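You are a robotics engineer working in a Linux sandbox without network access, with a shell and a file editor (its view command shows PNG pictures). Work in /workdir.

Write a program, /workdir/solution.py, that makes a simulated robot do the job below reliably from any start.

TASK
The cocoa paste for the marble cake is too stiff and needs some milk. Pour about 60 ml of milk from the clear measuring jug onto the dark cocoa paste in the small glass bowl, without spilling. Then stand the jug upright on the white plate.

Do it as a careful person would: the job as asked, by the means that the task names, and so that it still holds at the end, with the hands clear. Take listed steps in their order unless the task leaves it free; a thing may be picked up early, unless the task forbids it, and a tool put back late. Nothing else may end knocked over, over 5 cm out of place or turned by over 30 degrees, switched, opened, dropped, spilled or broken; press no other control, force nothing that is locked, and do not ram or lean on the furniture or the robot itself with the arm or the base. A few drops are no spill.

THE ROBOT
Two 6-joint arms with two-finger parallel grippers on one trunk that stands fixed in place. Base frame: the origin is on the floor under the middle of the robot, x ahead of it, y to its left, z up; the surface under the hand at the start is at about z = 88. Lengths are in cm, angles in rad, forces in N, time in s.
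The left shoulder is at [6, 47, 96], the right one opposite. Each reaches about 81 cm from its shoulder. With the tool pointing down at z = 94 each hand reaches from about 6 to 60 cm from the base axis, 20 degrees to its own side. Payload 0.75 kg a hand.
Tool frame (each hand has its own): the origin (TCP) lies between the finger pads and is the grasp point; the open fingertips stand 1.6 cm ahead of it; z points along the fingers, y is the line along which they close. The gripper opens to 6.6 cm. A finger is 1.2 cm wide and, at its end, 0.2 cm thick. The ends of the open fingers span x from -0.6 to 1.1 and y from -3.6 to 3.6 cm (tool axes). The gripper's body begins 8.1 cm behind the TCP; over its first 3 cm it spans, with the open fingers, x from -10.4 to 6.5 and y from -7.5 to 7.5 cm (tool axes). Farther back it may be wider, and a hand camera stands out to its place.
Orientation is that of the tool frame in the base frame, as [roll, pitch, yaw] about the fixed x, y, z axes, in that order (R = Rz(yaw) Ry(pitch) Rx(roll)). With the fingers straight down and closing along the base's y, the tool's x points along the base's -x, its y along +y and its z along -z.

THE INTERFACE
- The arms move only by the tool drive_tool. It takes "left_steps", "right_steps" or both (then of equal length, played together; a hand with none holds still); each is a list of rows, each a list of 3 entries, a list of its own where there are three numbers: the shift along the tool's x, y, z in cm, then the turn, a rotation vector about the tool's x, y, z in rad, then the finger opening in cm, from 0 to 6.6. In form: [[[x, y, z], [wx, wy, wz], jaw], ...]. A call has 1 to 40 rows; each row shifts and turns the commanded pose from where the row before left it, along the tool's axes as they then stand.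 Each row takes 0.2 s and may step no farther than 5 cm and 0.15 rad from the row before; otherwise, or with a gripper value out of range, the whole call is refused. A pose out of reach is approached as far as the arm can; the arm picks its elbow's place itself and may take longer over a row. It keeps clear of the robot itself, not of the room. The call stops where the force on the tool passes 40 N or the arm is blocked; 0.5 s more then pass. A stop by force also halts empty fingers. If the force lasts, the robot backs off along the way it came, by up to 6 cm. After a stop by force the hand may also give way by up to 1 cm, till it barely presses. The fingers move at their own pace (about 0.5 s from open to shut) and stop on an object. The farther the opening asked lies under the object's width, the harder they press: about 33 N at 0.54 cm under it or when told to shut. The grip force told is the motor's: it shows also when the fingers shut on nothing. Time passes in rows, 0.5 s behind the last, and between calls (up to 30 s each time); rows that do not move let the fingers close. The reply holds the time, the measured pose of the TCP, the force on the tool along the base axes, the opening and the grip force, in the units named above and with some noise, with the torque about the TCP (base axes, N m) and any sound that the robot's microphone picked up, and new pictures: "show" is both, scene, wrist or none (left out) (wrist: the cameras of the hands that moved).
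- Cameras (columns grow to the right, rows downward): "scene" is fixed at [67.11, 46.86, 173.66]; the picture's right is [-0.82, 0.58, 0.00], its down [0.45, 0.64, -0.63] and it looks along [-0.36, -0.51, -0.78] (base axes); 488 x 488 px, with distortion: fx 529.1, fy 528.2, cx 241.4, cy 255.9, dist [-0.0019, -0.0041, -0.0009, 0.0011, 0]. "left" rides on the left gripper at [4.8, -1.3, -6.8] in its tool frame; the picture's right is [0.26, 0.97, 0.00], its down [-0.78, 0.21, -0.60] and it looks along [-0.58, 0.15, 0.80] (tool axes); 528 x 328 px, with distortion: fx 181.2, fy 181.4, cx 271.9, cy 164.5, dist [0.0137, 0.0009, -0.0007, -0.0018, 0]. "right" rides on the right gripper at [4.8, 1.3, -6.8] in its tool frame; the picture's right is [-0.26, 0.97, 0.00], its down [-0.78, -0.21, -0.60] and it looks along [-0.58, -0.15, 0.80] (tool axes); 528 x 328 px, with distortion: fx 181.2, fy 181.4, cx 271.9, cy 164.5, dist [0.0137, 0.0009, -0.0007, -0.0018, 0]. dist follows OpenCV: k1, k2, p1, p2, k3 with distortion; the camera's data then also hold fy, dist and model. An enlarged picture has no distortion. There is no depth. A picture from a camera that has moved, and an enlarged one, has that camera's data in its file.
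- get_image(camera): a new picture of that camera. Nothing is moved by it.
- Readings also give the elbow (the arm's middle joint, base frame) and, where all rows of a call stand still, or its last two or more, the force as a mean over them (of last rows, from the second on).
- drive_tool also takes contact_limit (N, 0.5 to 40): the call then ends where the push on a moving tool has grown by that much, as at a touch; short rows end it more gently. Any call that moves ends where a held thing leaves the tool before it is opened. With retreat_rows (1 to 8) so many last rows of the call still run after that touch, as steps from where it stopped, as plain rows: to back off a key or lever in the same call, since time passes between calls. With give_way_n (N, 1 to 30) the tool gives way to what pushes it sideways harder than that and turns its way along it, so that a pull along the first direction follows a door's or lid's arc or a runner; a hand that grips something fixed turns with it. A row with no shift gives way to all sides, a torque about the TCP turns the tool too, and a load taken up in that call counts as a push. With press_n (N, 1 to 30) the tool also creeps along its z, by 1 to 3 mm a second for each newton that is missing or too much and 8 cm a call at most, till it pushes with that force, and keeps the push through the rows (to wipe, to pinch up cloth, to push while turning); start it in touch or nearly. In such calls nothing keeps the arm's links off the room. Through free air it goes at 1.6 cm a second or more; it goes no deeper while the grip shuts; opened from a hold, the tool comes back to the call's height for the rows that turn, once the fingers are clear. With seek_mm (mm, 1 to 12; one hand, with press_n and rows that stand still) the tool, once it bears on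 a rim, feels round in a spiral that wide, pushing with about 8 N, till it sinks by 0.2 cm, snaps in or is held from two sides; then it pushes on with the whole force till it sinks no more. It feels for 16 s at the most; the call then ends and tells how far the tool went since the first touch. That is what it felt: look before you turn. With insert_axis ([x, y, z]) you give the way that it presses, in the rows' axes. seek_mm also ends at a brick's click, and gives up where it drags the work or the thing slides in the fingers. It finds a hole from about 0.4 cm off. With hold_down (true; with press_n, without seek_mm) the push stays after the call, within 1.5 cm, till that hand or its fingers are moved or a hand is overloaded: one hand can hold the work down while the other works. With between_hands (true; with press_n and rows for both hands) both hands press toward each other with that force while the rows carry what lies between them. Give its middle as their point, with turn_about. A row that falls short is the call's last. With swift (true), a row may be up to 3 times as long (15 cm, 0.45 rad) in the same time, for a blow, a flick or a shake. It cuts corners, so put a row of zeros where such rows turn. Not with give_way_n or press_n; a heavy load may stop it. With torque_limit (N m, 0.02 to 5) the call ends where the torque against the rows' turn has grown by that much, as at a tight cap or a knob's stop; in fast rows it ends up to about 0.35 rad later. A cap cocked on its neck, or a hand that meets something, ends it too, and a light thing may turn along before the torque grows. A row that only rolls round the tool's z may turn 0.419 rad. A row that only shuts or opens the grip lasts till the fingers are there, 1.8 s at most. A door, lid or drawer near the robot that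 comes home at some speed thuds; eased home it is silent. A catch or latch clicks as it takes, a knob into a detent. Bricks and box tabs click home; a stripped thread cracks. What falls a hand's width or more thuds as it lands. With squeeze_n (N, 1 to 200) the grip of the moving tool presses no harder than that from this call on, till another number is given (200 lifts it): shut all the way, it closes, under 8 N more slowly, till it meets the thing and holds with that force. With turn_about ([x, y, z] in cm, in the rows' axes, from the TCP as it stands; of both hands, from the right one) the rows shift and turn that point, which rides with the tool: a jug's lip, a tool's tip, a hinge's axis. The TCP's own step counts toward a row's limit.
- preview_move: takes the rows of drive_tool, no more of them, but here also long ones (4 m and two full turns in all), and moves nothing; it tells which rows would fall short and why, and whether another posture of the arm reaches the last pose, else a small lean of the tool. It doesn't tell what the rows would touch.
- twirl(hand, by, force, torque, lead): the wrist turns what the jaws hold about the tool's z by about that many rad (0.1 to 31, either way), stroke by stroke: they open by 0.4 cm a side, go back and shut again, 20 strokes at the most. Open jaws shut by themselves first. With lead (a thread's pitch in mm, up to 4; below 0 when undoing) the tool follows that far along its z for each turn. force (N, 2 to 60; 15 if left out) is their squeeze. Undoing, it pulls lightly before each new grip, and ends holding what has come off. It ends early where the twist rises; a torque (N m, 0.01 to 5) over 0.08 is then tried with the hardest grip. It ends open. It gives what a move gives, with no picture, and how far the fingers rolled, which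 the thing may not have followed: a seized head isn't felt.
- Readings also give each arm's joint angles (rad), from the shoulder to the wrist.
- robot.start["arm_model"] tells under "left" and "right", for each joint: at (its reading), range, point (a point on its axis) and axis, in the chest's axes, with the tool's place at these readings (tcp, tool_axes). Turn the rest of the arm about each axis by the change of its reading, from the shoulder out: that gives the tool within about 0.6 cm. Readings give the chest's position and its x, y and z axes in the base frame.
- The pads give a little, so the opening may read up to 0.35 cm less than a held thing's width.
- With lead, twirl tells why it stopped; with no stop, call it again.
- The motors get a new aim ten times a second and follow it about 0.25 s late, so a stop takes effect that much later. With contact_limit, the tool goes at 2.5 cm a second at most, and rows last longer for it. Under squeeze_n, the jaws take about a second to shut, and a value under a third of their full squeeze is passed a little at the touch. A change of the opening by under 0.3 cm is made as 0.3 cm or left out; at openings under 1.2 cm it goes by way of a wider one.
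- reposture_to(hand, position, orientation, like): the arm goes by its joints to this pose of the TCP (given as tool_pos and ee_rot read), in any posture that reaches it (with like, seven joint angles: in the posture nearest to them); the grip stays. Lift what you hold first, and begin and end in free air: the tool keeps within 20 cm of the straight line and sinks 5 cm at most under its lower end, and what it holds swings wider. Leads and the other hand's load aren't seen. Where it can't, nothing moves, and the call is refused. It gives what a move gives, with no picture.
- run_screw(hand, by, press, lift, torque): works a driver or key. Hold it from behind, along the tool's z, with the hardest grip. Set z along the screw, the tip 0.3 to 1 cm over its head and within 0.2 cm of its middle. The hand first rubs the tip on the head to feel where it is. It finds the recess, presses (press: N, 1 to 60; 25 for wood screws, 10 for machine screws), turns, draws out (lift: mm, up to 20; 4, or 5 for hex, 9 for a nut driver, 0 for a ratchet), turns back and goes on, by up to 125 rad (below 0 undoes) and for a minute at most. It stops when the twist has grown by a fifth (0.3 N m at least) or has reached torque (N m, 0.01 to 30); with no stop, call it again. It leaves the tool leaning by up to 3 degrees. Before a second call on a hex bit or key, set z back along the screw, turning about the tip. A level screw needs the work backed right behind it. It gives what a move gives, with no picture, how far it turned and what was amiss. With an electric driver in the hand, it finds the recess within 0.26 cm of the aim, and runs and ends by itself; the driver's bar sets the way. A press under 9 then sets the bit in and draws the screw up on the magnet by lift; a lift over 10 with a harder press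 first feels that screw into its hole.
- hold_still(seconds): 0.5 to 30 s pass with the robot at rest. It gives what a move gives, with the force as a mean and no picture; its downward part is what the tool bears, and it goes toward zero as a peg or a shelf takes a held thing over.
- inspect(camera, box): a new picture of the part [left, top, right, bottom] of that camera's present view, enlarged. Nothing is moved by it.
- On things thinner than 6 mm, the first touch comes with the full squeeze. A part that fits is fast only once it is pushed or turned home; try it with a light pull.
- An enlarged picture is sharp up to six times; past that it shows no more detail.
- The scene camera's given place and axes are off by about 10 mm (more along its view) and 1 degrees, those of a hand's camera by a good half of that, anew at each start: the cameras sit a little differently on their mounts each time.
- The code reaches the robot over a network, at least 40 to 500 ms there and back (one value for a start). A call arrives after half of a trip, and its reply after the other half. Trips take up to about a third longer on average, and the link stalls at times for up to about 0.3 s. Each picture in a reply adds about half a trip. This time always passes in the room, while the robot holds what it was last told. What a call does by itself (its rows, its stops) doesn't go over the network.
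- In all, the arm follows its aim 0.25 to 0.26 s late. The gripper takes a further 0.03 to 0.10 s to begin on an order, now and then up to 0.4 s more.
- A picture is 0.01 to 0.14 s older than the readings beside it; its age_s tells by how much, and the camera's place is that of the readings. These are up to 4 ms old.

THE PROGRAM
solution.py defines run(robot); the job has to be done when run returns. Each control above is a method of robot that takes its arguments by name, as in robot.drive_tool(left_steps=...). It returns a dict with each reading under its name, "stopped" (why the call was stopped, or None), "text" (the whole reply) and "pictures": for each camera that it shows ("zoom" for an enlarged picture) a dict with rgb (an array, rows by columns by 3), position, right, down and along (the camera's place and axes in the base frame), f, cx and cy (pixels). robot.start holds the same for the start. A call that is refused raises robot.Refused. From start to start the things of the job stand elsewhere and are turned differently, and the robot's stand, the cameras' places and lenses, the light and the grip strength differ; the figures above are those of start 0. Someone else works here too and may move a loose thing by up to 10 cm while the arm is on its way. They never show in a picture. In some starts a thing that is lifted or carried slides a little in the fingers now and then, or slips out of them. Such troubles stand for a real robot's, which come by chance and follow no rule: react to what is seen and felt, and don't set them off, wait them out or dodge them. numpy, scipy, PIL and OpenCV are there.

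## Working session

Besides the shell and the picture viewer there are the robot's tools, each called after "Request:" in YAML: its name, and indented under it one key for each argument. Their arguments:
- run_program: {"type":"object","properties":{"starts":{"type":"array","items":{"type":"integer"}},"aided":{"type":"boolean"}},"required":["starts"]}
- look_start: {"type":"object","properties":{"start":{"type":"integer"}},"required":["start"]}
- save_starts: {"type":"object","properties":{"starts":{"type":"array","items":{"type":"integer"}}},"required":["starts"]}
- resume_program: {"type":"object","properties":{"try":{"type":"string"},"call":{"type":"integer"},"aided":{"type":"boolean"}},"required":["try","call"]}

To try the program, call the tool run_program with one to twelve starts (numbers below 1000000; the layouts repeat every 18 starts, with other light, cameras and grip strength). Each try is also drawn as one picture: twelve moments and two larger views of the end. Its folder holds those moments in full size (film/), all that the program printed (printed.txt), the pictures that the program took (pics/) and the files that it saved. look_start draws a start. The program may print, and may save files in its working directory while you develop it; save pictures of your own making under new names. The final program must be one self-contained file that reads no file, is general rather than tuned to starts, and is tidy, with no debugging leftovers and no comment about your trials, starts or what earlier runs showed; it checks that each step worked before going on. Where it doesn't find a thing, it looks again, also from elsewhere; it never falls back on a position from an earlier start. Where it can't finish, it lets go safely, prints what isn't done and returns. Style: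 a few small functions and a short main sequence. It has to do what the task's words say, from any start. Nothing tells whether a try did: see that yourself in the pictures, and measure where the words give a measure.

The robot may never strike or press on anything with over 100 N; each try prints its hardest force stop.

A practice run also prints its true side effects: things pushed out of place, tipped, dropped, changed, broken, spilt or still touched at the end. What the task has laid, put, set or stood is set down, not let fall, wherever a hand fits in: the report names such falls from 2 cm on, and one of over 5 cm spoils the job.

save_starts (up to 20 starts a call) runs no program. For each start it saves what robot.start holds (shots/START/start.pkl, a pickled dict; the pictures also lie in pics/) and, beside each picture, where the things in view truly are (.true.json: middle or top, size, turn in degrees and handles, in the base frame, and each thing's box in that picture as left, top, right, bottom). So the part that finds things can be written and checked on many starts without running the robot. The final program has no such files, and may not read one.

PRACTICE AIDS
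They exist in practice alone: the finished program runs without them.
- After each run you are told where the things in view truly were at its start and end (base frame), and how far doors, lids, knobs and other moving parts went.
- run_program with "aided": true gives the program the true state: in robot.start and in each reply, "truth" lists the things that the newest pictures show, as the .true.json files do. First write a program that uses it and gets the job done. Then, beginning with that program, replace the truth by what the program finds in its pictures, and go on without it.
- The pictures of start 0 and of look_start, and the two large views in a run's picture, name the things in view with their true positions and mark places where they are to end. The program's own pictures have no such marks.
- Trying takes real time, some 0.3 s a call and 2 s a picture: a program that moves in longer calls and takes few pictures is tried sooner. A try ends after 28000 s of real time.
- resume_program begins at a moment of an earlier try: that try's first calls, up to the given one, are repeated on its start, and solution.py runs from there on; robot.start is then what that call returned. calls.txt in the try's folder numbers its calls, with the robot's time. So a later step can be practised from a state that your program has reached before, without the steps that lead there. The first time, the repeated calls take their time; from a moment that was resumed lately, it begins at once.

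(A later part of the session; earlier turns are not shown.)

View /workdir/m0.png

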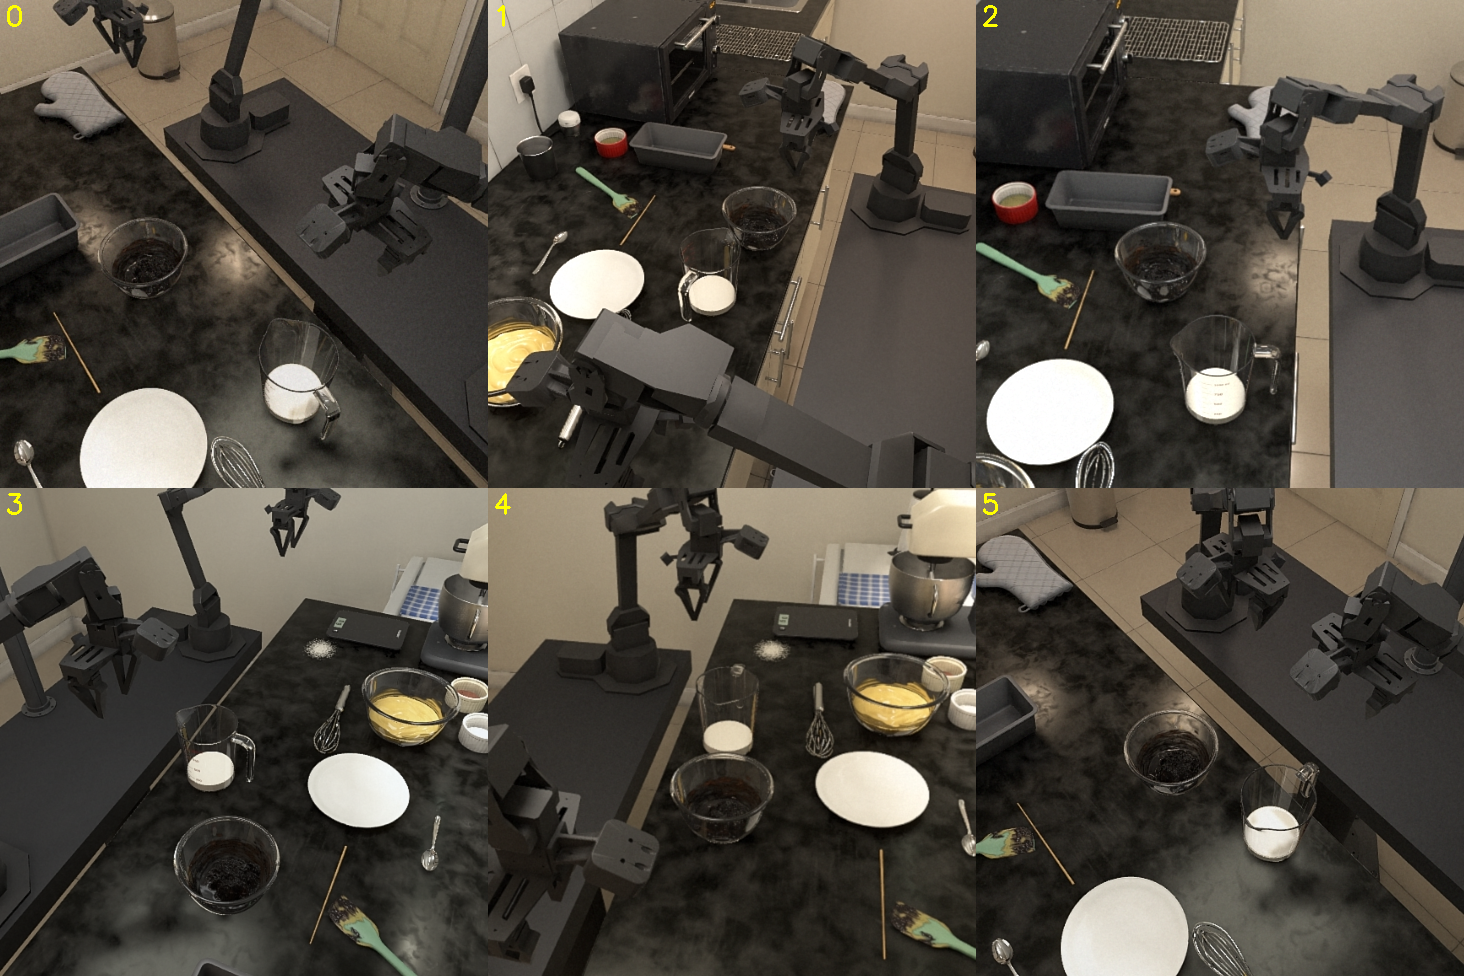

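View /workdir/m1.png

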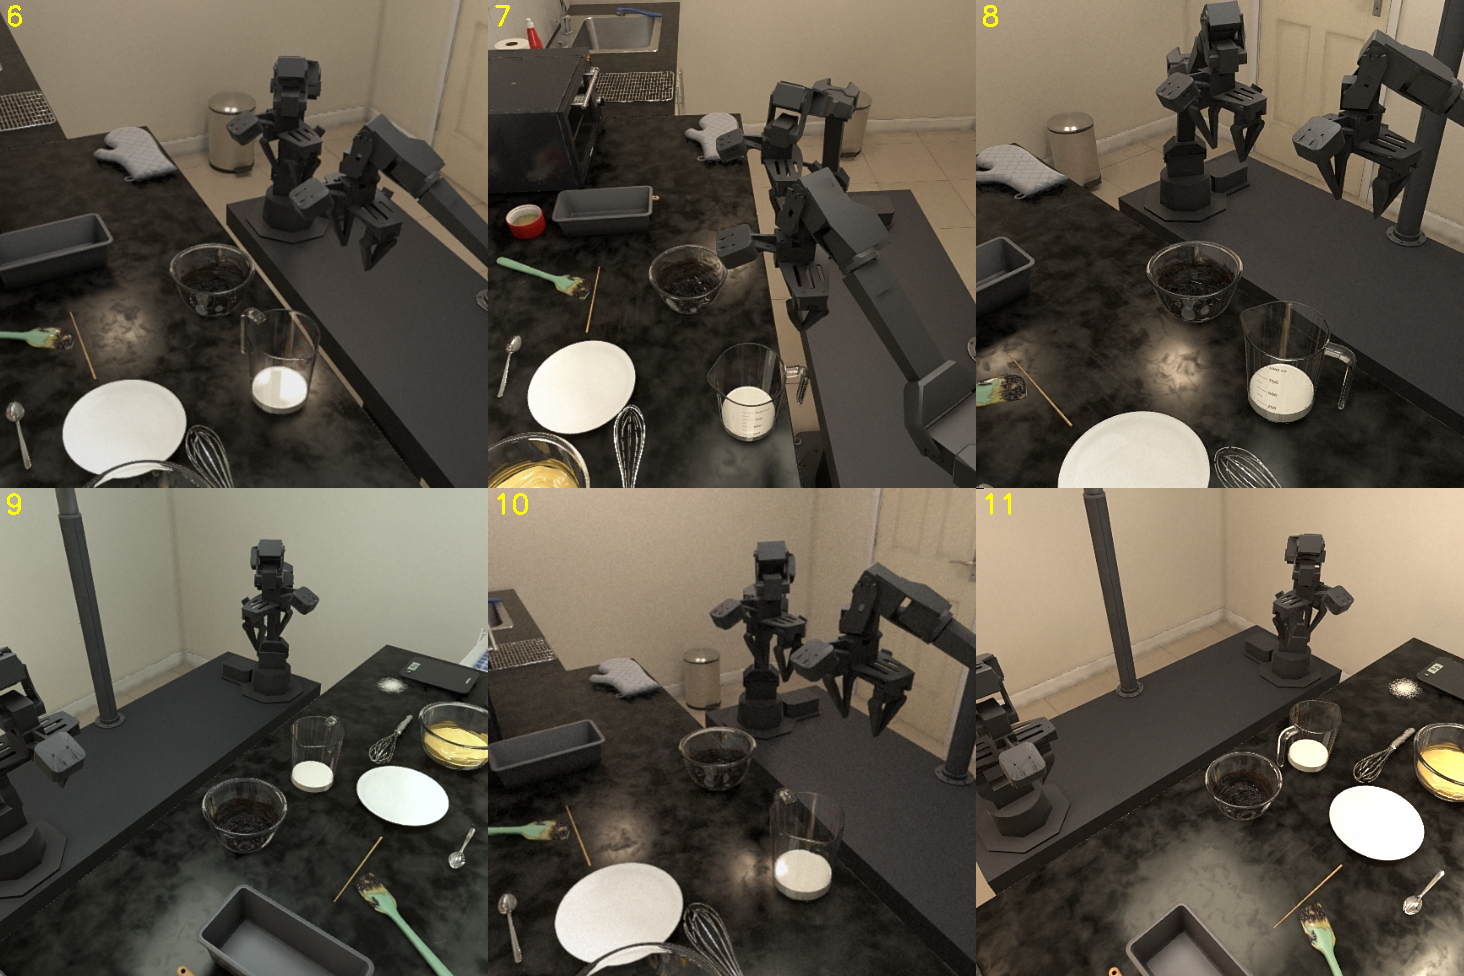

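View /workdir/m2.png

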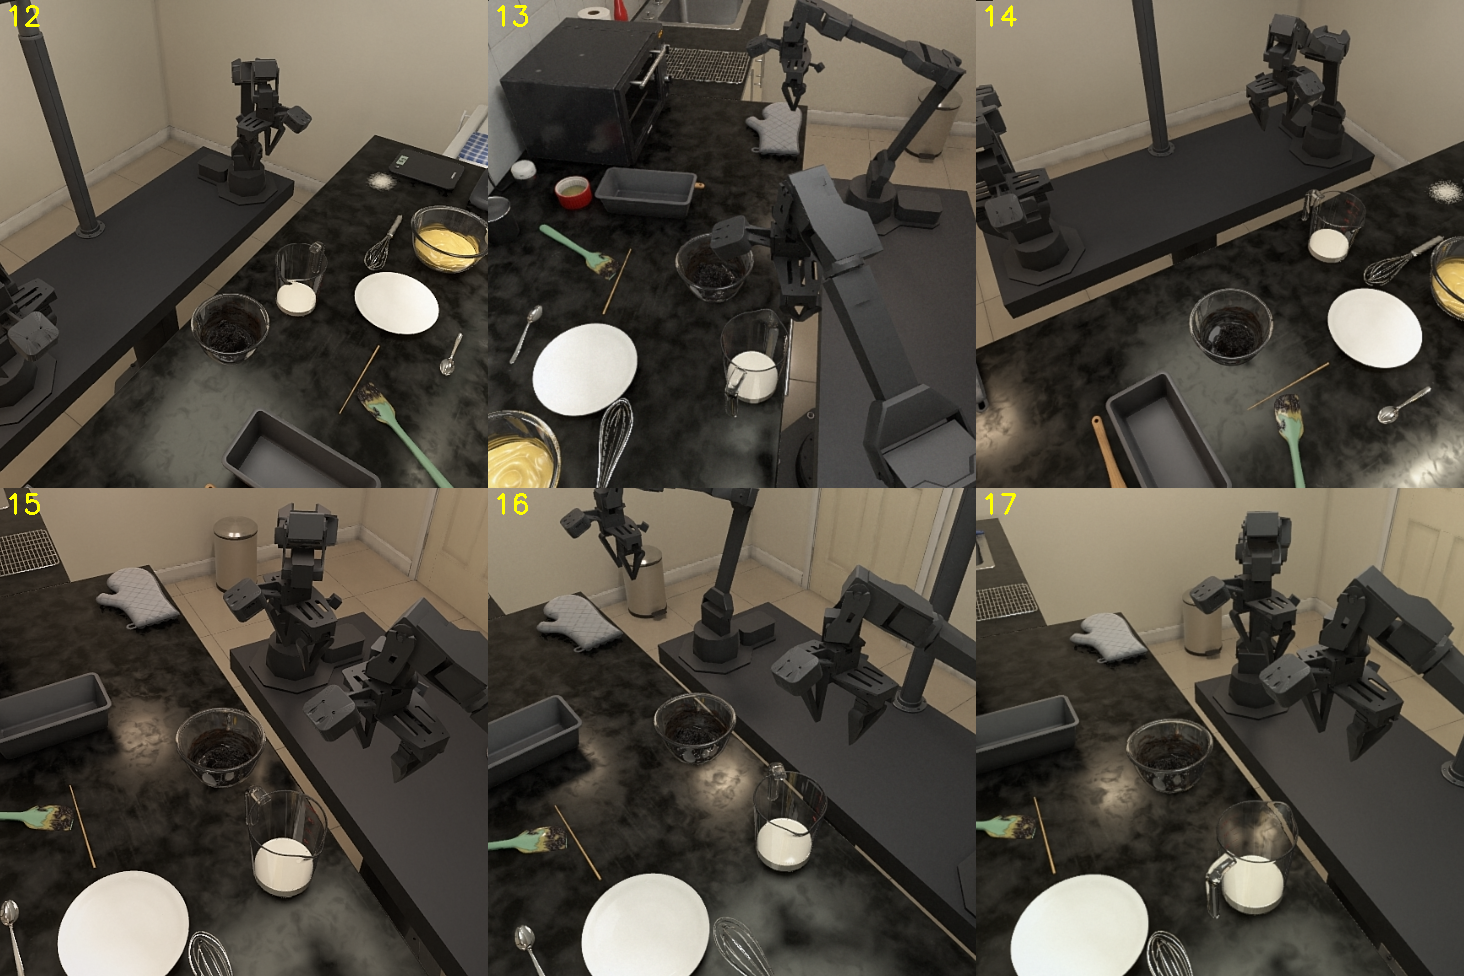

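```bash
cd /workdir; cat > solution.py <<'E'
import numpy as np, pickle
def run(robot):
    print(robot.start['truth'])
    out={}
    T={t['name']:t for t in robot.start['truth']} if isinstance(robot.start['truth'],list) else robot.start['truth']
    s=robot.start['pictures']['scene']
    for n in ['measuring jug','small glass bowl']:
        c=np.array(T[n]['centre'])-s['position']
        u=s['cx']+s['f']*c@s['right']/(c@s['along']); v=s['cy']+s['f']*c@s['down']/(c@s['along'])
        r=robot.inspect(camera='scene',box=[int(u-70),int(v-70),int(u+70),int(v+70)])
        print(r['text']); print({k:(v if k!='rgb' else v.shape) for k,v in r['pictures']['zoom'].items()})
        print(r.keys())
    r=robot.inspect(camera='left',box=[200,80,340,220])
    print({k:(v if k!='rgb' else v.shape) for k,v in r['pictures']['zoom'].items()})
    r=robot.inspect(camera='left',box=[0,0,528,328])
    print({k:(v if k!='rgb' else v.shape) for k,v in r['pictures']['zoom'].items()})
    r=robot.hold_still(seconds=1)
    print(r)
E
```

```text
(no output)
```

Request:
run_program:
  starts: [8]
  aided: true

```text
start 8: the program ran to its end; ended at 4 s after 5 calls; force stops 0; side effects: none; picture: runs/003_start8/film.png
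truly, at the start (base frame, cm): measuring jug middle [38.6, 16.0, 95.2], turned 110.0 degrees; small glass bowl middle [34.4, -10.6, 92.5], turned 127.0 degrees; side plate middle [64.0, 11.0, 89.0], turned -90.0 degrees; whisk middle [53.5, 31.0, 90.7], turned -87.0 degrees
truly, at the end (base frame, cm): measuring jug middle [38.6, 16.0, 95.2], turned 110.0 degrees; small glass bowl middle [34.4, -10.6, 92.5], turned 127.0 degrees; side plate middle [64.0, 11.0, 89.0], turned -90.0 degrees; whisk middle [53.5, 31.0, 90.7], turned -87.0 degrees
9673,  0.0063]), 'down': array([0.7786, 0.2001, 0.5948]), 'along': array([ 0.5741,  0.1556, -0.8039]), 'f': 183.8, 'cx': 265.4, 'cy': 164.3, 'age_s': 0.044, 'rgb': (328, 528, 3)}
{'stopped': None, 'text': 'time: 3.6\nleft_tool_pos: [25.66, 13.56, 117.67]\nleft_ee_rot: [3.135, -0.005, 3.14]\nleft_contact_force: [-3.0, 4.3, -4.9]\nleft_mean force: [-3.15, 4.32, -5.06]\nleft_ft_torque: [-0.06, -0.12, 0.04]\nleft_finger_gap: 6.6\nleft_finger_force: 0.0\nleft_joint angles: [1.038, 0.215, 0.0, 0.885, 0.003, 2.049, 1.037]\nleft_elbow: [12.19, 36.51, 123.99]\nright_tool_pos: [27.32, -9.79, 117.57]\nright_ee_rot: [-3.135, -0.007, -3.14]\nright_contact_force: [-6.5, -8.1, -8.7]\nright_mean force: [-5.49, -8.82, -9.51]\nright_ft_torque: [0.23, -0.22, -0.06]\nright_finger_gap: 6.6\nright_finger_force: 0.0\nright_joint angles: [1.049, 0.454, 0.0, 0.506, 0.003, 2.192, 1.049]\nright_elbow: [15.23, -31.0, 120.4]\nchest position: [0.01, -0.01, 95.99]\nchest axes: [[1.0, 0.0, 0.0], [0.0, 1.0, 0.0], [0.0, 0.0, 1.0]]', 'time': 3.6, 'left_tool_pos': [25.66, 13.56, 117.67], 'left_ee_rot': [3.135, -0.005, 3.14], 'left_contact_force': [-3.0, 4.3, -4.9], 'left_mean force': [-3.15, 4.32, -5.06], 'left_ft_torque': [-0.06, -0.12, 0.04], 'left_finger_gap':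 6.6, 'left_finger_force': 0.0, 'left_joint angles': [1.038, 0.215, 0.0, 0.885, 0.003, 2.049, 1.037], 'left_elbow': [12.19, 36.51, 123.99], 'right_tool_pos': [27.32, -9.79, 117.57], 'right_ee_rot': [-3.135, -0.007, -3.14], 'right_contact_force': [-6.5, -8.1, -8.7], 'right_mean force': [-5.49, -8.82, -9.51], 'right_ft_torque': [0.23, -0.22, -0.06], 'right_finger_gap': 6.6, 'right_finger_force': 0.0, 'right_joint angles': [1.049, 0.454, 0.0, 0.506, 0.003, 2.192, 1.049], 'right_elbow': [15.23, -31.0, 120.4], 'chest position': [0.01, -0.01, 95.99], 'chest axes': [[1.0, 0.0, 0.0], [0.0, 1.0, 0.0], [0.0, 0.0, 1.0]], 'truth': [{'name': 'measuring jug', 'centre': [38.6, 16.0, 95.2], 'size': [17.3, 12.0, 14.5], 'yaw': 110.0, 'tilt': 0, 'foot_top_z': [88.0, 102.5], 'handles': [[35.8, 23.5, 96.0]]}, {'name': 'small glass bowl', 'centre': [34.4, -10.6, 92.5], 'size': [17.1, 17.1, 9.0], 'yaw': 127.0, 'tilt': 0, 'foot_top_z': [88.0, 97.0]}, {'name': 'side plate', 'centre': [64.0, 11.0, 89.0], 'size': [20.0, 19.7, 2.0], 'yaw': -90.0, 'tilt': 0, 'foot_top_z': [88.0, 90.0]}, {'name': 'whisk', 'centre': [53.5, 31.0, 90.7], 'size': [28.9, 5.6, 5.3], 'yaw': -87.0, 'tilt': 0, 'foot_top_z': [88.0, 93.3], 'handles': [[52.9, 39.0, 89.4]]}], 'pictures': {}}
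```

```bash
cd /workdir; ls -R runs/003_start8 | head -50; cat runs/003_start8/printed.txt | cut -c1-400 | head -50; cat runs/003_start8/calls.txt
```

```text
runs/003_start8:
calls.txt
film
film.png
pics
printed.txt
solution.py

runs/003_start8/film:
00_0s.png
01_0s.png
02_0s.png
03_0s.png
04_0s.png
05_0s.png
06_4s.png
07_4s.png
08_4s.png
09_4s.png
10_4s.png
11_4s.png

runs/003_start8/pics:
000_left.json
000_left.png
000_right.json
000_right.png
000_scene.json
000_scene.png
001_zoom.json
001_zoom.png
002_zoom.json
002_zoom.png
003_zoom.json
003_zoom.png
004_zoom.json
004_zoom.png
[{'name': 'measuring jug', 'centre': [38.6, 16.0, 95.2], 'size': [17.3, 12.0, 14.5], 'yaw': 110.0, 'tilt': 0, 'foot_top_z': [88.0, 102.5], 'handles': [[35.8, 23.5, 96.0]]}, {'name': 'small glass bowl', 'centre': [34.4, -10.6, 92.5], 'size': [17.1, 17.1, 9.0], 'yaw': 127.0, 'tilt': 0, 'foot_top_z': [88.0, 97.0]}, {'name': 'side plate', 'centre': [64.0, 11.0, 89.0], 'size': [20.0, 19.7, 2.0], 'yaw':
3.48 times; it has an f, cx and cy of its own
{'position': array([ 86.8 ,  52.56, 157.83]), 'right': array([-0.747 ,  0.6648,  0.    ]), 'down': array([ 0.3929,  0.4415, -0.8067]), 'along': array([-0.5363, -0.6026, -0.591 ]), 'f': 1997.9, 'cx': -29.0, 'cy': -118.7, 'age_s': 0.038, 'rgb': (488, 488, 3)}
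dict_keys(['stopped', 'text', '3.48 times; it has an f, cx and cy of its own', 'truth', 'pictures'])
3.48 times; it has an f, cx and cy of its own
{'position': array([ 86.8 ,  52.56, 157.83]), 'right': array([-0.747 ,  0.6648,  0.    ]), 'down': array([ 0.3929,  0.4415, -0.8067]), 'along': array([-0.5363, -0.6026, -0.591 ]), 'f': 1999.1, 'cx': 301.2, 'cy': 163.2, 'age_s': 0.062, 'rgb': (488, 488, 3)}
dict_keys(['stopped', 'text', '3.48 times; it has an f, cx and cy of its own', 'truth', 'pictures'])
{'position': array([ 21.  ,  12.26, 124.52]), 'right': array([-0.2534,  0.9673,  0.0064]), 'down': array([0.7786, 0.2   , 0.5948]), 'along': array([ 0.5741,  0.1557, -0.8039]), 'f': 426.7, 'cx': 268.0, 'cy': 197.8, 'age_s': 0.042, 'rgb': (328, 528, 3)}
{'position': array([ 21.  ,  12.26, 124.53]), 'right': array([-0.2534,  0.9673,  0.0063]), 'down': array([0.7786, 0.2001, 0.5948]), 'along': array([ 0.5741,  0.1556, -0.8039]), 'f': 183.8, 'cx': 265.4, 'cy': 164.3, 'age_s': 0.044, 'rgb': (328, 528, 3)}
{'stopped': None, 'text': 'time: 3.6\nleft_tool_pos: [25.66, 13.56, 117.67]\nleft_ee_rot: [3.135, -0.005, 3.14]\nleft_contact_force: [-3.0, 4.3, -4.9]\nleft_mean force: [-3.15, 4.32, -5.06]\nleft_ft_torque: [-0.06, -0.12, 0.04]\nleft_finger_gap: 6.6\nleft_finger_force: 0.0\nleft_joint angles: [1.038, 0.215, 0.0, 0.885, 0.003, 2.049, 1.037]\nleft_elbow: [12.19, 36.51, 123.99]\nright_tool_pos: [27.3
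1 0.2 s inspect
2 0.7 s inspect
3 1.1 s inspect
4 1.6 s inspect
5 3.6 s hold_still
```

```bash
cd /workdir; cat > mont.py <<'E'
import sys,cv2,numpy as np
def mont(files,out,cols=3,scale=1.0,gamma=1.0,label=True):
    ims=[]
    for f in files:
        im=cv2.imread(f) if isinstance(f,str) else f
        if gamma!=1: im=(255*(im/255.)**gamma).astype(np.uint8)
        if scale!=1: im=cv2.resize(im,None,fx=scale,fy=scale,interpolation=cv2.INTER_AREA if scale<1 else cv2.INTER_CUBIC)
        if label and isinstance(f,str): cv2.putText(im,f.split('/')[-1][:-4],(3,14),0,0.45,(0,255,255),1)
        ims.append(im)
    h=max(i.shape[0] for i in ims); w=max(i.shape[1] for i in ims)
    rows=(len(ims)+cols-1)//cols
    M=np.zeros((rows*h,cols*w,3),np.uint8)
    for k,im in enumerate(ims):
        M[k//cols*h:k//cols*h+im.shape[0],k%cols*w:k%cols*w+im.shape[1]]=im
    cv2.imwrite(out,M)
if __name__=='__main__':
    mont(sys.argv[4:],'m.png',int(sys.argv[1]),float(sys.argv[2]),float(sys.argv[3]))
E
python3 mont.py 2 1.3 0.8 runs/003_start8/pics/00[1-4]_zoom.png
```

```text
(no output)
```

View /workdir/m.png

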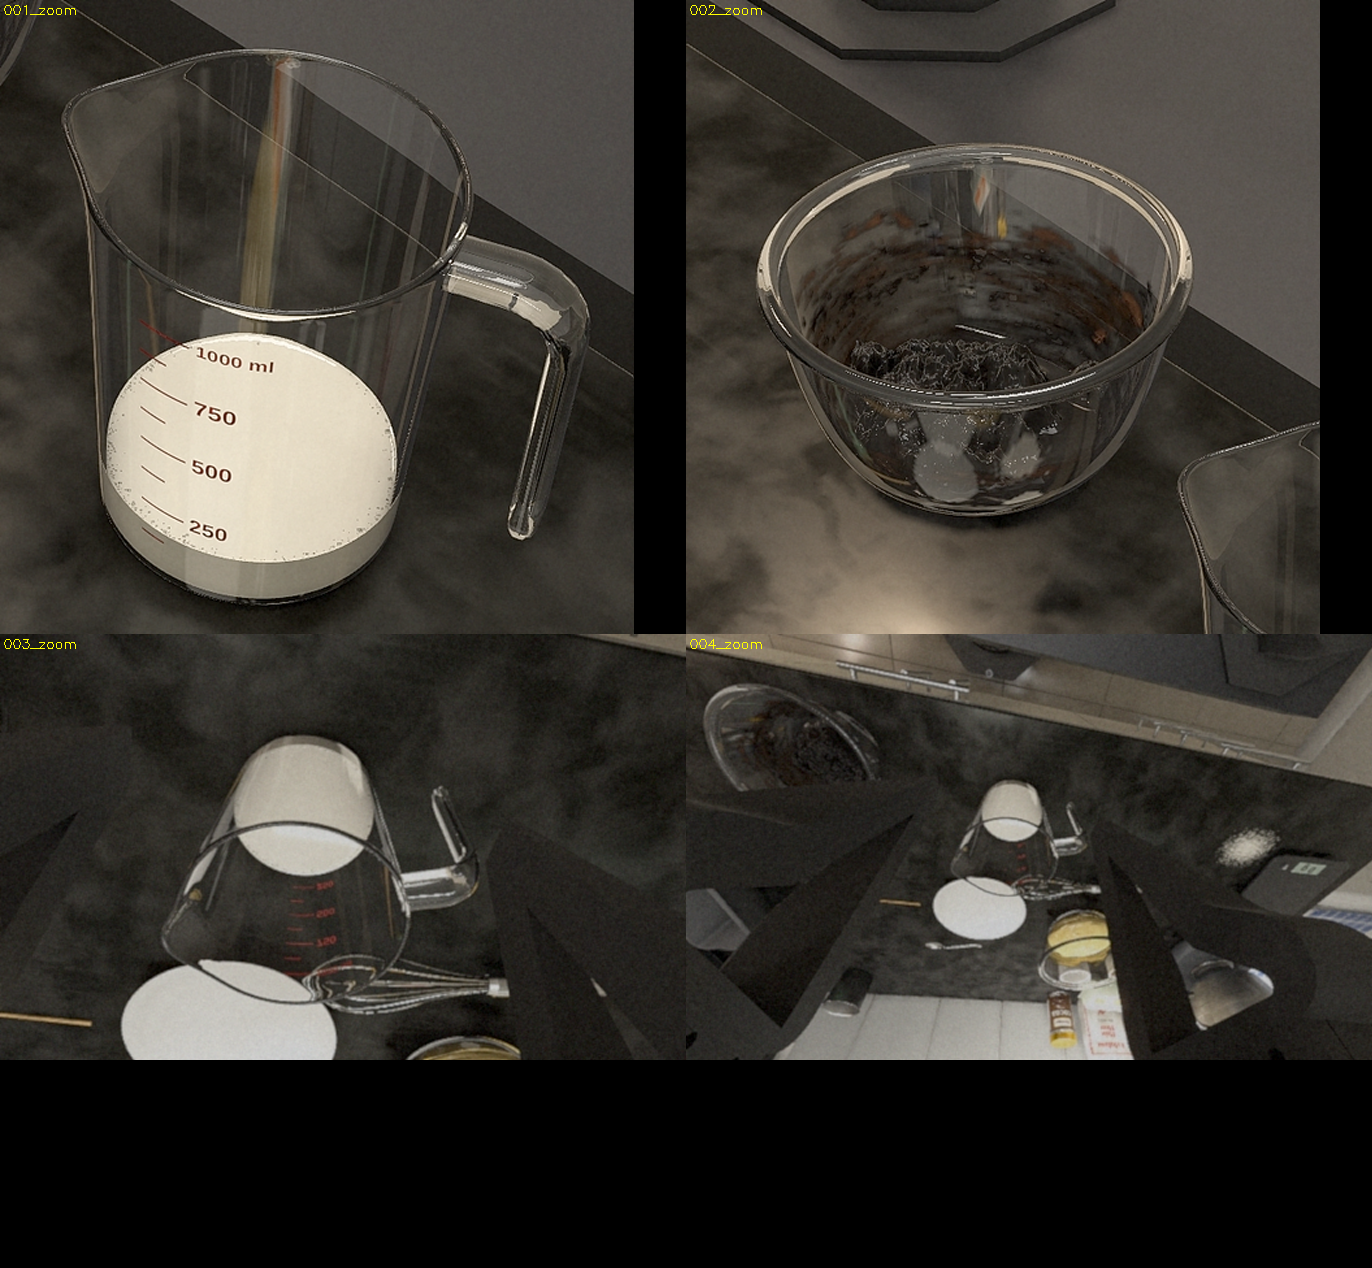

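```bash
cd /workdir; cat > solution.py <<'E'
import numpy as np, pickle
def run(robot):
    T={t['name']:t for t in robot.start['truth']}
    s=robot.start['pictures']['scene']
    out={'truth':T,'start':robot.start}
    for n,w in [('measuring jug',12),('small glass bowl',12),('side plate',13)]:
        c=np.array(T[n]['centre'])-s['position']
        u=s['cx']+s['f']*c@s['right']/(c@s['along']); v=s['cy']+s['f']*c@s['down']/(c@s['along'])
        h=int(w*s['f']/(c@s['along']))
        u=int(np.clip(u,h,488-h)); v=int(np.clip(v,h,488-h))
        r=robot.inspect(camera='scene',box=[u-h,v-h,u+h,v+h])
        out[n]=r['pictures']['zoom']
    pickle.dump(out,open('zooms.pkl','wb'))
E
```

```text
(no output)
```

Request:
run_program:
  starts: [0,1,2,3,4,5,6,7,8]
  aided: true

```text
start 0: the program ran to its end; ended at 1 s after 3 calls; force stops 0; side effects: none; picture: runs/004_start0/film.png
truly, at the start (base frame, cm): measuring jug middle [39.1, 23.6, 95.2], turned 83.0 degrees; small glass bowl middle [46.6, -14.2, 92.5], turned -17.0 degrees; side plate middle [64.0, 16.0, 89.0], turned -90.0 degrees; oven glove middle [35.7, -76.9, 89.4], turned -86.0 degrees; whisk middle [53.5, 36.0, 90.7], turned -87.0 degrees; pastry brush middle [63.0, -44.5, 88.6], turned -2.0 degrees
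truly, at the end (base frame, cm): measuring jug middle [39.1, 23.6, 95.2], turned 83.0 degrees; small glass bowl middle [46.6, -14.2, 92.5], turned -17.0 degrees; side plate middle [64.0, 16.0, 89.0], turned -90.0 degrees; oven glove middle [35.7, -76.9, 89.4], turned -86.0 degrees; whisk middle [53.5, 36.0, 90.7], turned -87.0 degrees; pastry brush middle [63.0, -44.5, 88.6], turned -2.0 degrees

start 1: the program ran to its end; ended at 1 s after 3 calls; force stops 0; side effects: none; picture: runs/004_start1/film.png
truly, at the start (base frame, cm): measuring jug middle [39.9, 2.5, 95.2], turned 78.0 degrees; small glass bowl middle [35.6, -20.4, 92.5], turned -79.0 degrees; side plate middle [64.0, 6.0, 89.0], turned -90.0 degrees; kitchen scale tare button middle [41.6, 64.2, 89.9], slid to -0.0 (shut 0.0, open 0.2); whisk middle [53.5, 26.0, 90.7], turned -87.0 degrees; kitchen scale middle [50.0, 70.0, 88.9], turned -88.0 degrees
truly, at the end (base frame, cm): measuring jug middle [39.9, 2.5, 95.2], turned 78.0 degrees; small glass bowl middle [35.6, -20.4, 92.5], turned -79.0 degrees; side plate middle [64.0, 6.0, 89.0], turned -90.0 degrees; kitchen scale tare button middle [41.6, 64.2, 89.9], slid to -0.0 (shut 0.0, open 0.2); whisk middle [53.5, 26.0, 90.7], turned -87.0 degrees; kitchen scale middle [50.0, 70.0, 88.9], turned -88.0 degrees
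truly, parts that move: kitchen scale tare button slides from 0 (shut) to 2 (open) mm: -0 at the start, -0 to -0 on the way, -0 at the end

start 2: the program ran to its end; ended at 1 s after 3 calls; force stops 0; side effects: none; picture: runs/004_start2/film.png
truly, at the start (base frame, cm): measuring jug middle [36.5, -5.5, 95.2], turned -176.0 degrees; small glass bowl middle [51.4, -30.8, 92.5], turned -74.0 degrees; side plate middle [64.0, 1.0, 89.0], turned -90.0 degrees; kitchen scale tare button middle [41.6, 59.2, 89.9], slid to -0.0 (shut 0.0, open 0.2); kitchen scale middle [50.0, 65.0, 88.9], turned -88.0 degrees; whisk middle [53.5, 21.0, 90.7], turned -87.0 degrees
truly, at the end (base frame, cm): measuring jug middle [36.5, -5.5, 95.2], turned -176.0 degrees; small glass bowl middle [51.4, -30.8, 92.5], turned -74.0 degrees; side plate middle [64.0, 1.0, 89.0], turned -90.0 degrees; kitchen scale tare button middle [41.6, 59.2, 89.9], slid to -0.0 (shut 0.0, open 0.2); kitchen scale middle [50.0, 65.0, 88.9], turned -88.0 degrees; whisk middle [53.5, 21.0, 90.7], turned -87.0 degrees
truly, parts that move: kitchen scale tare button slides from 0 (shut) to 2 (open) mm: -0 at the start, -0 to -0 on the way, -0 at the end

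start 3: the program ran to its end; ended at 1 s after 3 calls; force stops 0; side effects: none; picture: runs/004_start3/film.png
truly, at the start (base frame, cm): measuring jug middle [36.0, -6.7, 95.2], turned -3.0 degrees; small glass bowl middle [49.5, -28.8, 92.5], turned -111.0 degrees; side plate middle [64.0, 1.0, 89.0], turned -90.0 degrees; kitchen scale tare button middle [41.6, 59.2, 89.9], slid to -0.0 (shut 0.0, open 0.2); kitchen scale middle [50.0, 65.0, 88.9], turned -88.0 degrees; whisk middle [53.5, 21.0, 90.7], turned -87.0 degrees
truly, at the end (base frame, cm): measuring jug middle [36.0, -6.7, 95.2], turned -3.0 degrees; small glass bowl middle [49.5, -28.8, 92.5], turned -111.0 degrees; side plate middle [64.0, 1.0, 89.0], turned -90.0 degrees; kitchen scale tare button middle [41.6, 59.2, 89.9], slid to -0.0 (shut 0.0, open 0.2); kitchen scale middle [50.0, 65.0, 88.9], turned -88.0 degrees; whisk middle [53.5, 21.0, 90.7], turned -87.0 degrees
truly, parts that move: kitchen scale tare button slides from 0 (shut) to 2 (open) mm: -0 at the start, -0 to -0 on the way, -0 at the end

start 4: the program ran to its end; ended at 1 s after 3 calls; force stops 0; side effects: none; picture: runs/004_start4/film.png
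truly, at the start (base frame, cm): measuring jug middle [36.0, 18.0, 95.2], turned 84.0 degrees; small glass bowl middle [38.8, -5.3, 92.5], turned -178.0 degrees; side plate middle [64.0, 6.0, 89.0], turned -90.0 degrees; whisk middle [53.5, 26.0, 90.7], turned -87.0 degrees; loaf tin middle [65.5, -44.5, 91.5], turned 2.0 degrees; pastry brush middle [63.0, -54.5, 88.6], turned -2.0 degrees
truly, at the end (base frame, cm): measuring jug middle [36.0, 18.0, 95.2], turned 84.0 degrees; small glass bowl middle [38.8, -5.3, 92.5], turned -178.0 degrees; side plate middle [64.0, 6.0, 89.0], turned -90.0 degrees; whisk middle [53.5, 26.0, 90.7], turned -87.0 degrees; loaf tin middle [65.5, -44.5, 91.5], turned 2.0 degrees; pastry brush middle [63.0, -54.5, 88.6], turned -2.0 degrees

start 5: the program ran to its end; ended at 1 s after 3 calls; force stops 0; side effects: none; picture: runs/004_start5/film.png
truly, at the start (base frame, cm): measuring jug middle [37.3, 11.7, 95.2], turned -173.0 degrees; small glass bowl middle [44.0, -9.8, 92.5], turned -45.0 degrees; side plate middle [69.0, 11.0, 89.0], turned -90.0 degrees
truly, at the end (base frame, cm): measuring jug middle [37.3, 11.7, 95.2], turned -173.0 degrees; small glass bowl middle [44.0, -9.8, 92.5], turned -45.0 degrees; side plate middle [69.0, 11.0, 89.0], turned -90.0 degrees

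start 6: the program ran to its end; ended at 1 s after 3 calls; force stops 0; side effects: none; picture: runs/004_start6/film.png
truly, at the start (base frame, cm): measuring jug middle [37.2, 6.9, 95.2], turned -75.0 degrees; small glass bowl middle [38.1, -19.5, 92.5], turned 71.0 degrees; side plate middle [64.0, 6.0, 89.0], turned -90.0 degrees; whisk middle [53.5, 26.0, 90.7], turned -87.0 degrees
truly, at the end (base frame, cm): measuring jug middle [37.2, 6.9, 95.2], turned -75.0 degrees; small glass bowl middle [38.1, -19.5, 92.5], turned 71.0 degrees; side plate middle [64.0, 6.0, 89.0], turned -90.0 degrees; whisk middle [53.5, 26.0, 90.7], turned -87.0 degrees

start 7: the program ran to its end; ended at 0 s after 3 calls; force stops 0; side effects: none; picture: runs/004_start7/film.png
truly, at the start (base frame, cm): measuring jug middle [31.4, 13.4, 95.2], turned -176.0 degrees; small glass bowl middle [43.4, -16.3, 92.5], turned -173.0 degrees; side plate middle [64.0, 6.0, 89.0], turned -90.0 degrees; whisk middle [53.5, 26.0, 90.7], turned -87.0 degrees
truly, at the end (base frame, cm): measuring jug middle [31.4, 13.4, 95.2], turned -176.0 degrees; small glass bowl middle [43.4, -16.3, 92.5], turned -173.0 degrees; side plate middle [64.0, 6.0, 89.0], turned -90.0 degrees; whisk middle [53.5, 26.0, 90.7], turned -87.0 degrees

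start 8: the program ran to its end; ended at 1 s after 3 calls; force stops 0; side effects: none; picture: runs/004_start8/film.png
truly, at the start (base frame, cm): measuring jug middle [38.6, 16.0, 95.2], turned 110.0 degrees; small glass bowl middle [34.4, -10.6, 92.5], turned 127.0 degrees; side plate middle [64.0, 11.0, 89.0], turned -90.0 degrees; whisk middle [53.5, 31.0, 90.7], turned -87.0 degrees
truly, at the end (base frame, cm): measuring jug middle [38.6, 16.0, 95.2], turned 110.0 degrees; small glass bowl middle [34.4, -10.6, 92.5], turned 127.0 degrees; side plate middle [64.0, 11.0, 89.0], turned -90.0 degrees; whisk middle [53.5, 31.0, 90.7], turned -87.0 degrees
```

Request:
run_program:
  starts: [9,10,11,12,13,14,15,16,17]
  aided: true

```text
start 9: the program ran to its end; ended at 1 s after 3 calls; force stops 0; side effects: none; picture: runs/005_start9/film.png
truly, at the start (base frame, cm): measuring jug middle [44.3, 11.1, 95.2], turned 92.0 degrees; small glass bowl middle [42.7, -14.7, 92.5], turned -102.0 degrees; side plate middle [64.0, 16.0, 89.0], turned -90.0 degrees; oven glove middle [35.7, -76.9, 89.4], turned -86.0 degrees; pastry brush middle [63.0, -44.5, 88.6], turned -2.0 degrees
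truly, at the end (base frame, cm): measuring jug middle [44.3, 11.1, 95.2], turned 92.0 degrees; small glass bowl middle [42.7, -14.7, 92.5], turned -102.0 degrees; side plate middle [64.0, 16.0, 89.0], turned -90.0 degrees; oven glove middle [35.7, -76.9, 89.4], turned -86.0 degrees; pastry brush middle [63.0, -44.5, 88.6], turned -2.0 degrees

start 10: the program ran to its end; ended at 2 s after 3 calls; force stops 0; side effects: none; picture: runs/005_start10/film.png
truly, at the start (base frame, cm): measuring jug middle [33.7, 11.8, 95.2], turned -97.0 degrees; small glass bowl middle [32.7, -21.1, 92.5], turned -81.0 degrees; side plate middle [64.0, 6.0, 89.0], turned -90.0 degrees; whisk middle [53.5, 26.0, 90.7], turned -87.0 degrees
truly, at the end (base frame, cm): measuring jug middle [33.7, 11.8, 95.2], turned -97.0 degrees; small glass bowl middle [32.7, -21.1, 92.5], turned -81.0 degrees; side plate middle [64.0, 6.0, 89.0], turned -90.0 degrees; whisk middle [53.5, 26.0, 90.7], turned -87.0 degrees

start 11: the program ran to its end; ended at 1 s after 3 calls; force stops 0; side effects: none; picture: runs/005_start11/film.png
truly, at the start (base frame, cm): measuring jug middle [40.3, 14.3, 95.2], turned -98.0 degrees; small glass bowl middle [40.2, -6.8, 92.5], turned -172.0 degrees; side plate middle [64.0, 11.0, 89.0], turned -90.0 degrees; whisk middle [53.5, 31.0, 90.7], turned -87.0 degrees; oven glove middle [35.7, -81.9, 89.4], turned -86.0 degrees; pastry brush middle [63.0, -49.5, 88.6], turned -2.0 degrees; loaf tin middle [65.5, -39.5, 91.5], turned 2.0 degrees
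truly, at the end (base frame, cm): measuring jug middle [40.3, 14.3, 95.2], turned -98.0 degrees; small glass bowl middle [40.2, -6.8, 92.5], turned -172.0 degrees; side plate middle [64.0, 11.0, 89.0], turned -90.0 degrees; whisk middle [53.5, 31.0, 90.7], turned -87.0 degrees; oven glove middle [35.7, -81.9, 89.4], turned -86.0 degrees; pastry brush middle [63.0, -49.5, 88.6], turned -2.0 degrees; loaf tin middle [65.5, -39.5, 91.5], turned 2.0 degrees

start 12: the program ran to its end; ended at 2 s after 3 calls; force stops 0; side effects: none; picture: runs/005_start12/film.png
truly, at the start (base frame, cm): measuring jug middle [48.3, 9.7, 95.2], turned 89.0 degrees; small glass bowl middle [42.9, -12.0, 92.5], turned -16.0 degrees; side plate middle [69.0, 21.0, 89.0], turned -90.0 degrees; oven glove middle [40.7, -71.9, 89.4], turned -86.0 degrees
truly, at the end (base frame, cm): measuring jug middle [48.3, 9.7, 95.2], turned 89.0 degrees; small glass bowl middle [42.9, -12.0, 92.5], turned -16.0 degrees; side plate middle [69.0, 21.0, 89.0], turned -90.0 degrees; oven glove middle [40.7, -71.9, 89.4], turned -86.0 degrees

start 13: the program ran to its end; ended at 1 s after 3 calls; force stops 0; side effects: none; picture: runs/005_start13/film.png
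truly, at the start (base frame, cm): measuring jug middle [31.9, 14.0, 95.2], turned 73.0 degrees; small glass bowl middle [42.8, -9.6, 92.5], turned 155.0 degrees; side plate middle [64.0, 16.0, 89.0], turned -90.0 degrees; oven glove middle [35.7, -76.9, 89.4], turned -86.0 degrees; pastry brush middle [63.0, -44.5, 88.6], turned -2.0 degrees
truly, at the end (base frame, cm): measuring jug middle [31.9, 14.0, 95.2], turned 73.0 degrees; small glass bowl middle [42.8, -9.6, 92.5], turned 155.0 degrees; side plate middle [64.0, 16.0, 89.0], turned -90.0 degrees; oven glove middle [35.7, -76.9, 89.4], turned -86.0 degrees; pastry brush middle [63.0, -44.5, 88.6], turned -2.0 degrees

start 14: the program ran to its end; ended at 0 s after 3 calls; force stops 0; side effects: none; picture: runs/005_start14/film.png
truly, at the start (base frame, cm): measuring jug middle [43.6, 17.4, 95.2], turned -174.0 degrees; small glass bowl middle [56.3, -18.0, 92.5], turned -143.0 degrees; side plate middle [69.0, 11.0, 89.0], turned -90.0 degrees; oven glove middle [40.7, -81.9, 89.4], turned -86.0 degrees
truly, at the end (base frame, cm): measuring jug middle [43.6, 17.4, 95.2], turned -174.0 degrees; small glass bowl middle [56.3, -18.0, 92.5], turned -143.0 degrees; side plate middle [69.0, 11.0, 89.0], turned -90.0 degrees; oven glove middle [40.7, -81.9, 89.4], turned -86.0 degrees

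start 15: the program ran to its end; ended at 2 s after 3 calls; force stops 0; side effects: none; picture: runs/005_start15/film.png
truly, at the start (base frame, cm): measuring jug middle [36.9, 4.9, 95.2], turned -80.0 degrees; small glass bowl middle [37.0, -19.1, 92.5], turned 4.0 degrees; side plate middle [64.0, 6.0, 89.0], turned -90.0 degrees; whisk middle [53.5, 26.0, 90.7], turned -87.0 degrees
truly, at the end (base frame, cm): measuring jug middle [36.9, 4.9, 95.2], turned -80.0 degrees; small glass bowl middle [37.0, -19.1, 92.5], turned 4.0 degrees; side plate middle [64.0, 6.0, 89.0], turned -90.0 degrees; whisk middle [53.5, 26.0, 90.7], turned -87.0 degrees

start 16: the program ran to its end; ended at 2 s after 3 calls; force stops 0; side effects: none; picture: runs/005_start16/film.png
truly, at the start (base frame, cm): measuring jug middle [35.2, 15.1, 95.2], turned -115.0 degrees; small glass bowl middle [34.3, -14.3, 92.5], turned 122.0 degrees; side plate middle [64.0, 16.0, 89.0], turned -90.0 degrees; oven glove middle [35.7, -76.9, 89.4], turned -86.0 degrees; whisk middle [53.5, 36.0, 90.7], turned -87.0 degrees; pastry brush middle [63.0, -44.5, 88.6], turned -2.0 degrees
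truly, at the end (base frame, cm): measuring jug middle [35.2, 15.1, 95.2], turned -115.0 degrees; small glass bowl middle [34.3, -14.3, 92.5], turned 122.0 degrees; side plate middle [64.0, 16.0, 89.0], turned -90.0 degrees; oven glove middle [35.7, -76.9, 89.4], turned -86.0 degrees; whisk middle [53.5, 36.0, 90.7], turned -87.0 degrees; pastry brush middle [63.0, -44.5, 88.6], turned -2.0 degrees

start 17: the program ran to its end; ended at 0 s after 3 calls; force stops 0; side effects: none; picture: runs/005_start17/film.png
truly, at the start (base frame, cm): measuring jug middle [38.1, 9.8, 95.2], turned 22.0 degrees; small glass bowl middle [38.9, -21.7, 92.5], turned 159.0 degrees; side plate middle [64.0, 6.0, 89.0], turned -90.0 degrees; whisk middle [53.5, 26.0, 90.7], turned -87.0 degrees
truly, at the end (base frame, cm): measuring jug middle [38.1, 9.8, 95.2], turned 22.0 degrees; small glass bowl middle [38.9, -21.7, 92.5], turned 159.0 degrees; side plate middle [64.0, 6.0, 89.0], turned -90.0 degrees; whisk middle [53.5, 26.0, 90.7], turned -87.0 degrees
```

```bash
cd /workdir; mkdir -p data; for i in $(seq 0 17); do cp runs/00[45]_start$i/zooms.pkl data/z$i.pkl; done; python3 -c "
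import pickle
from mont import mont
Z=[pickle.load(open(f'data/z{i}.pkl','rb')) for i in range(18)]
mont([z['measuring jug']['rgb'][:,:,::-1].copy() for z in Z],'m.png',6,0.62,0.75)
"
```

```text
(no output)
```

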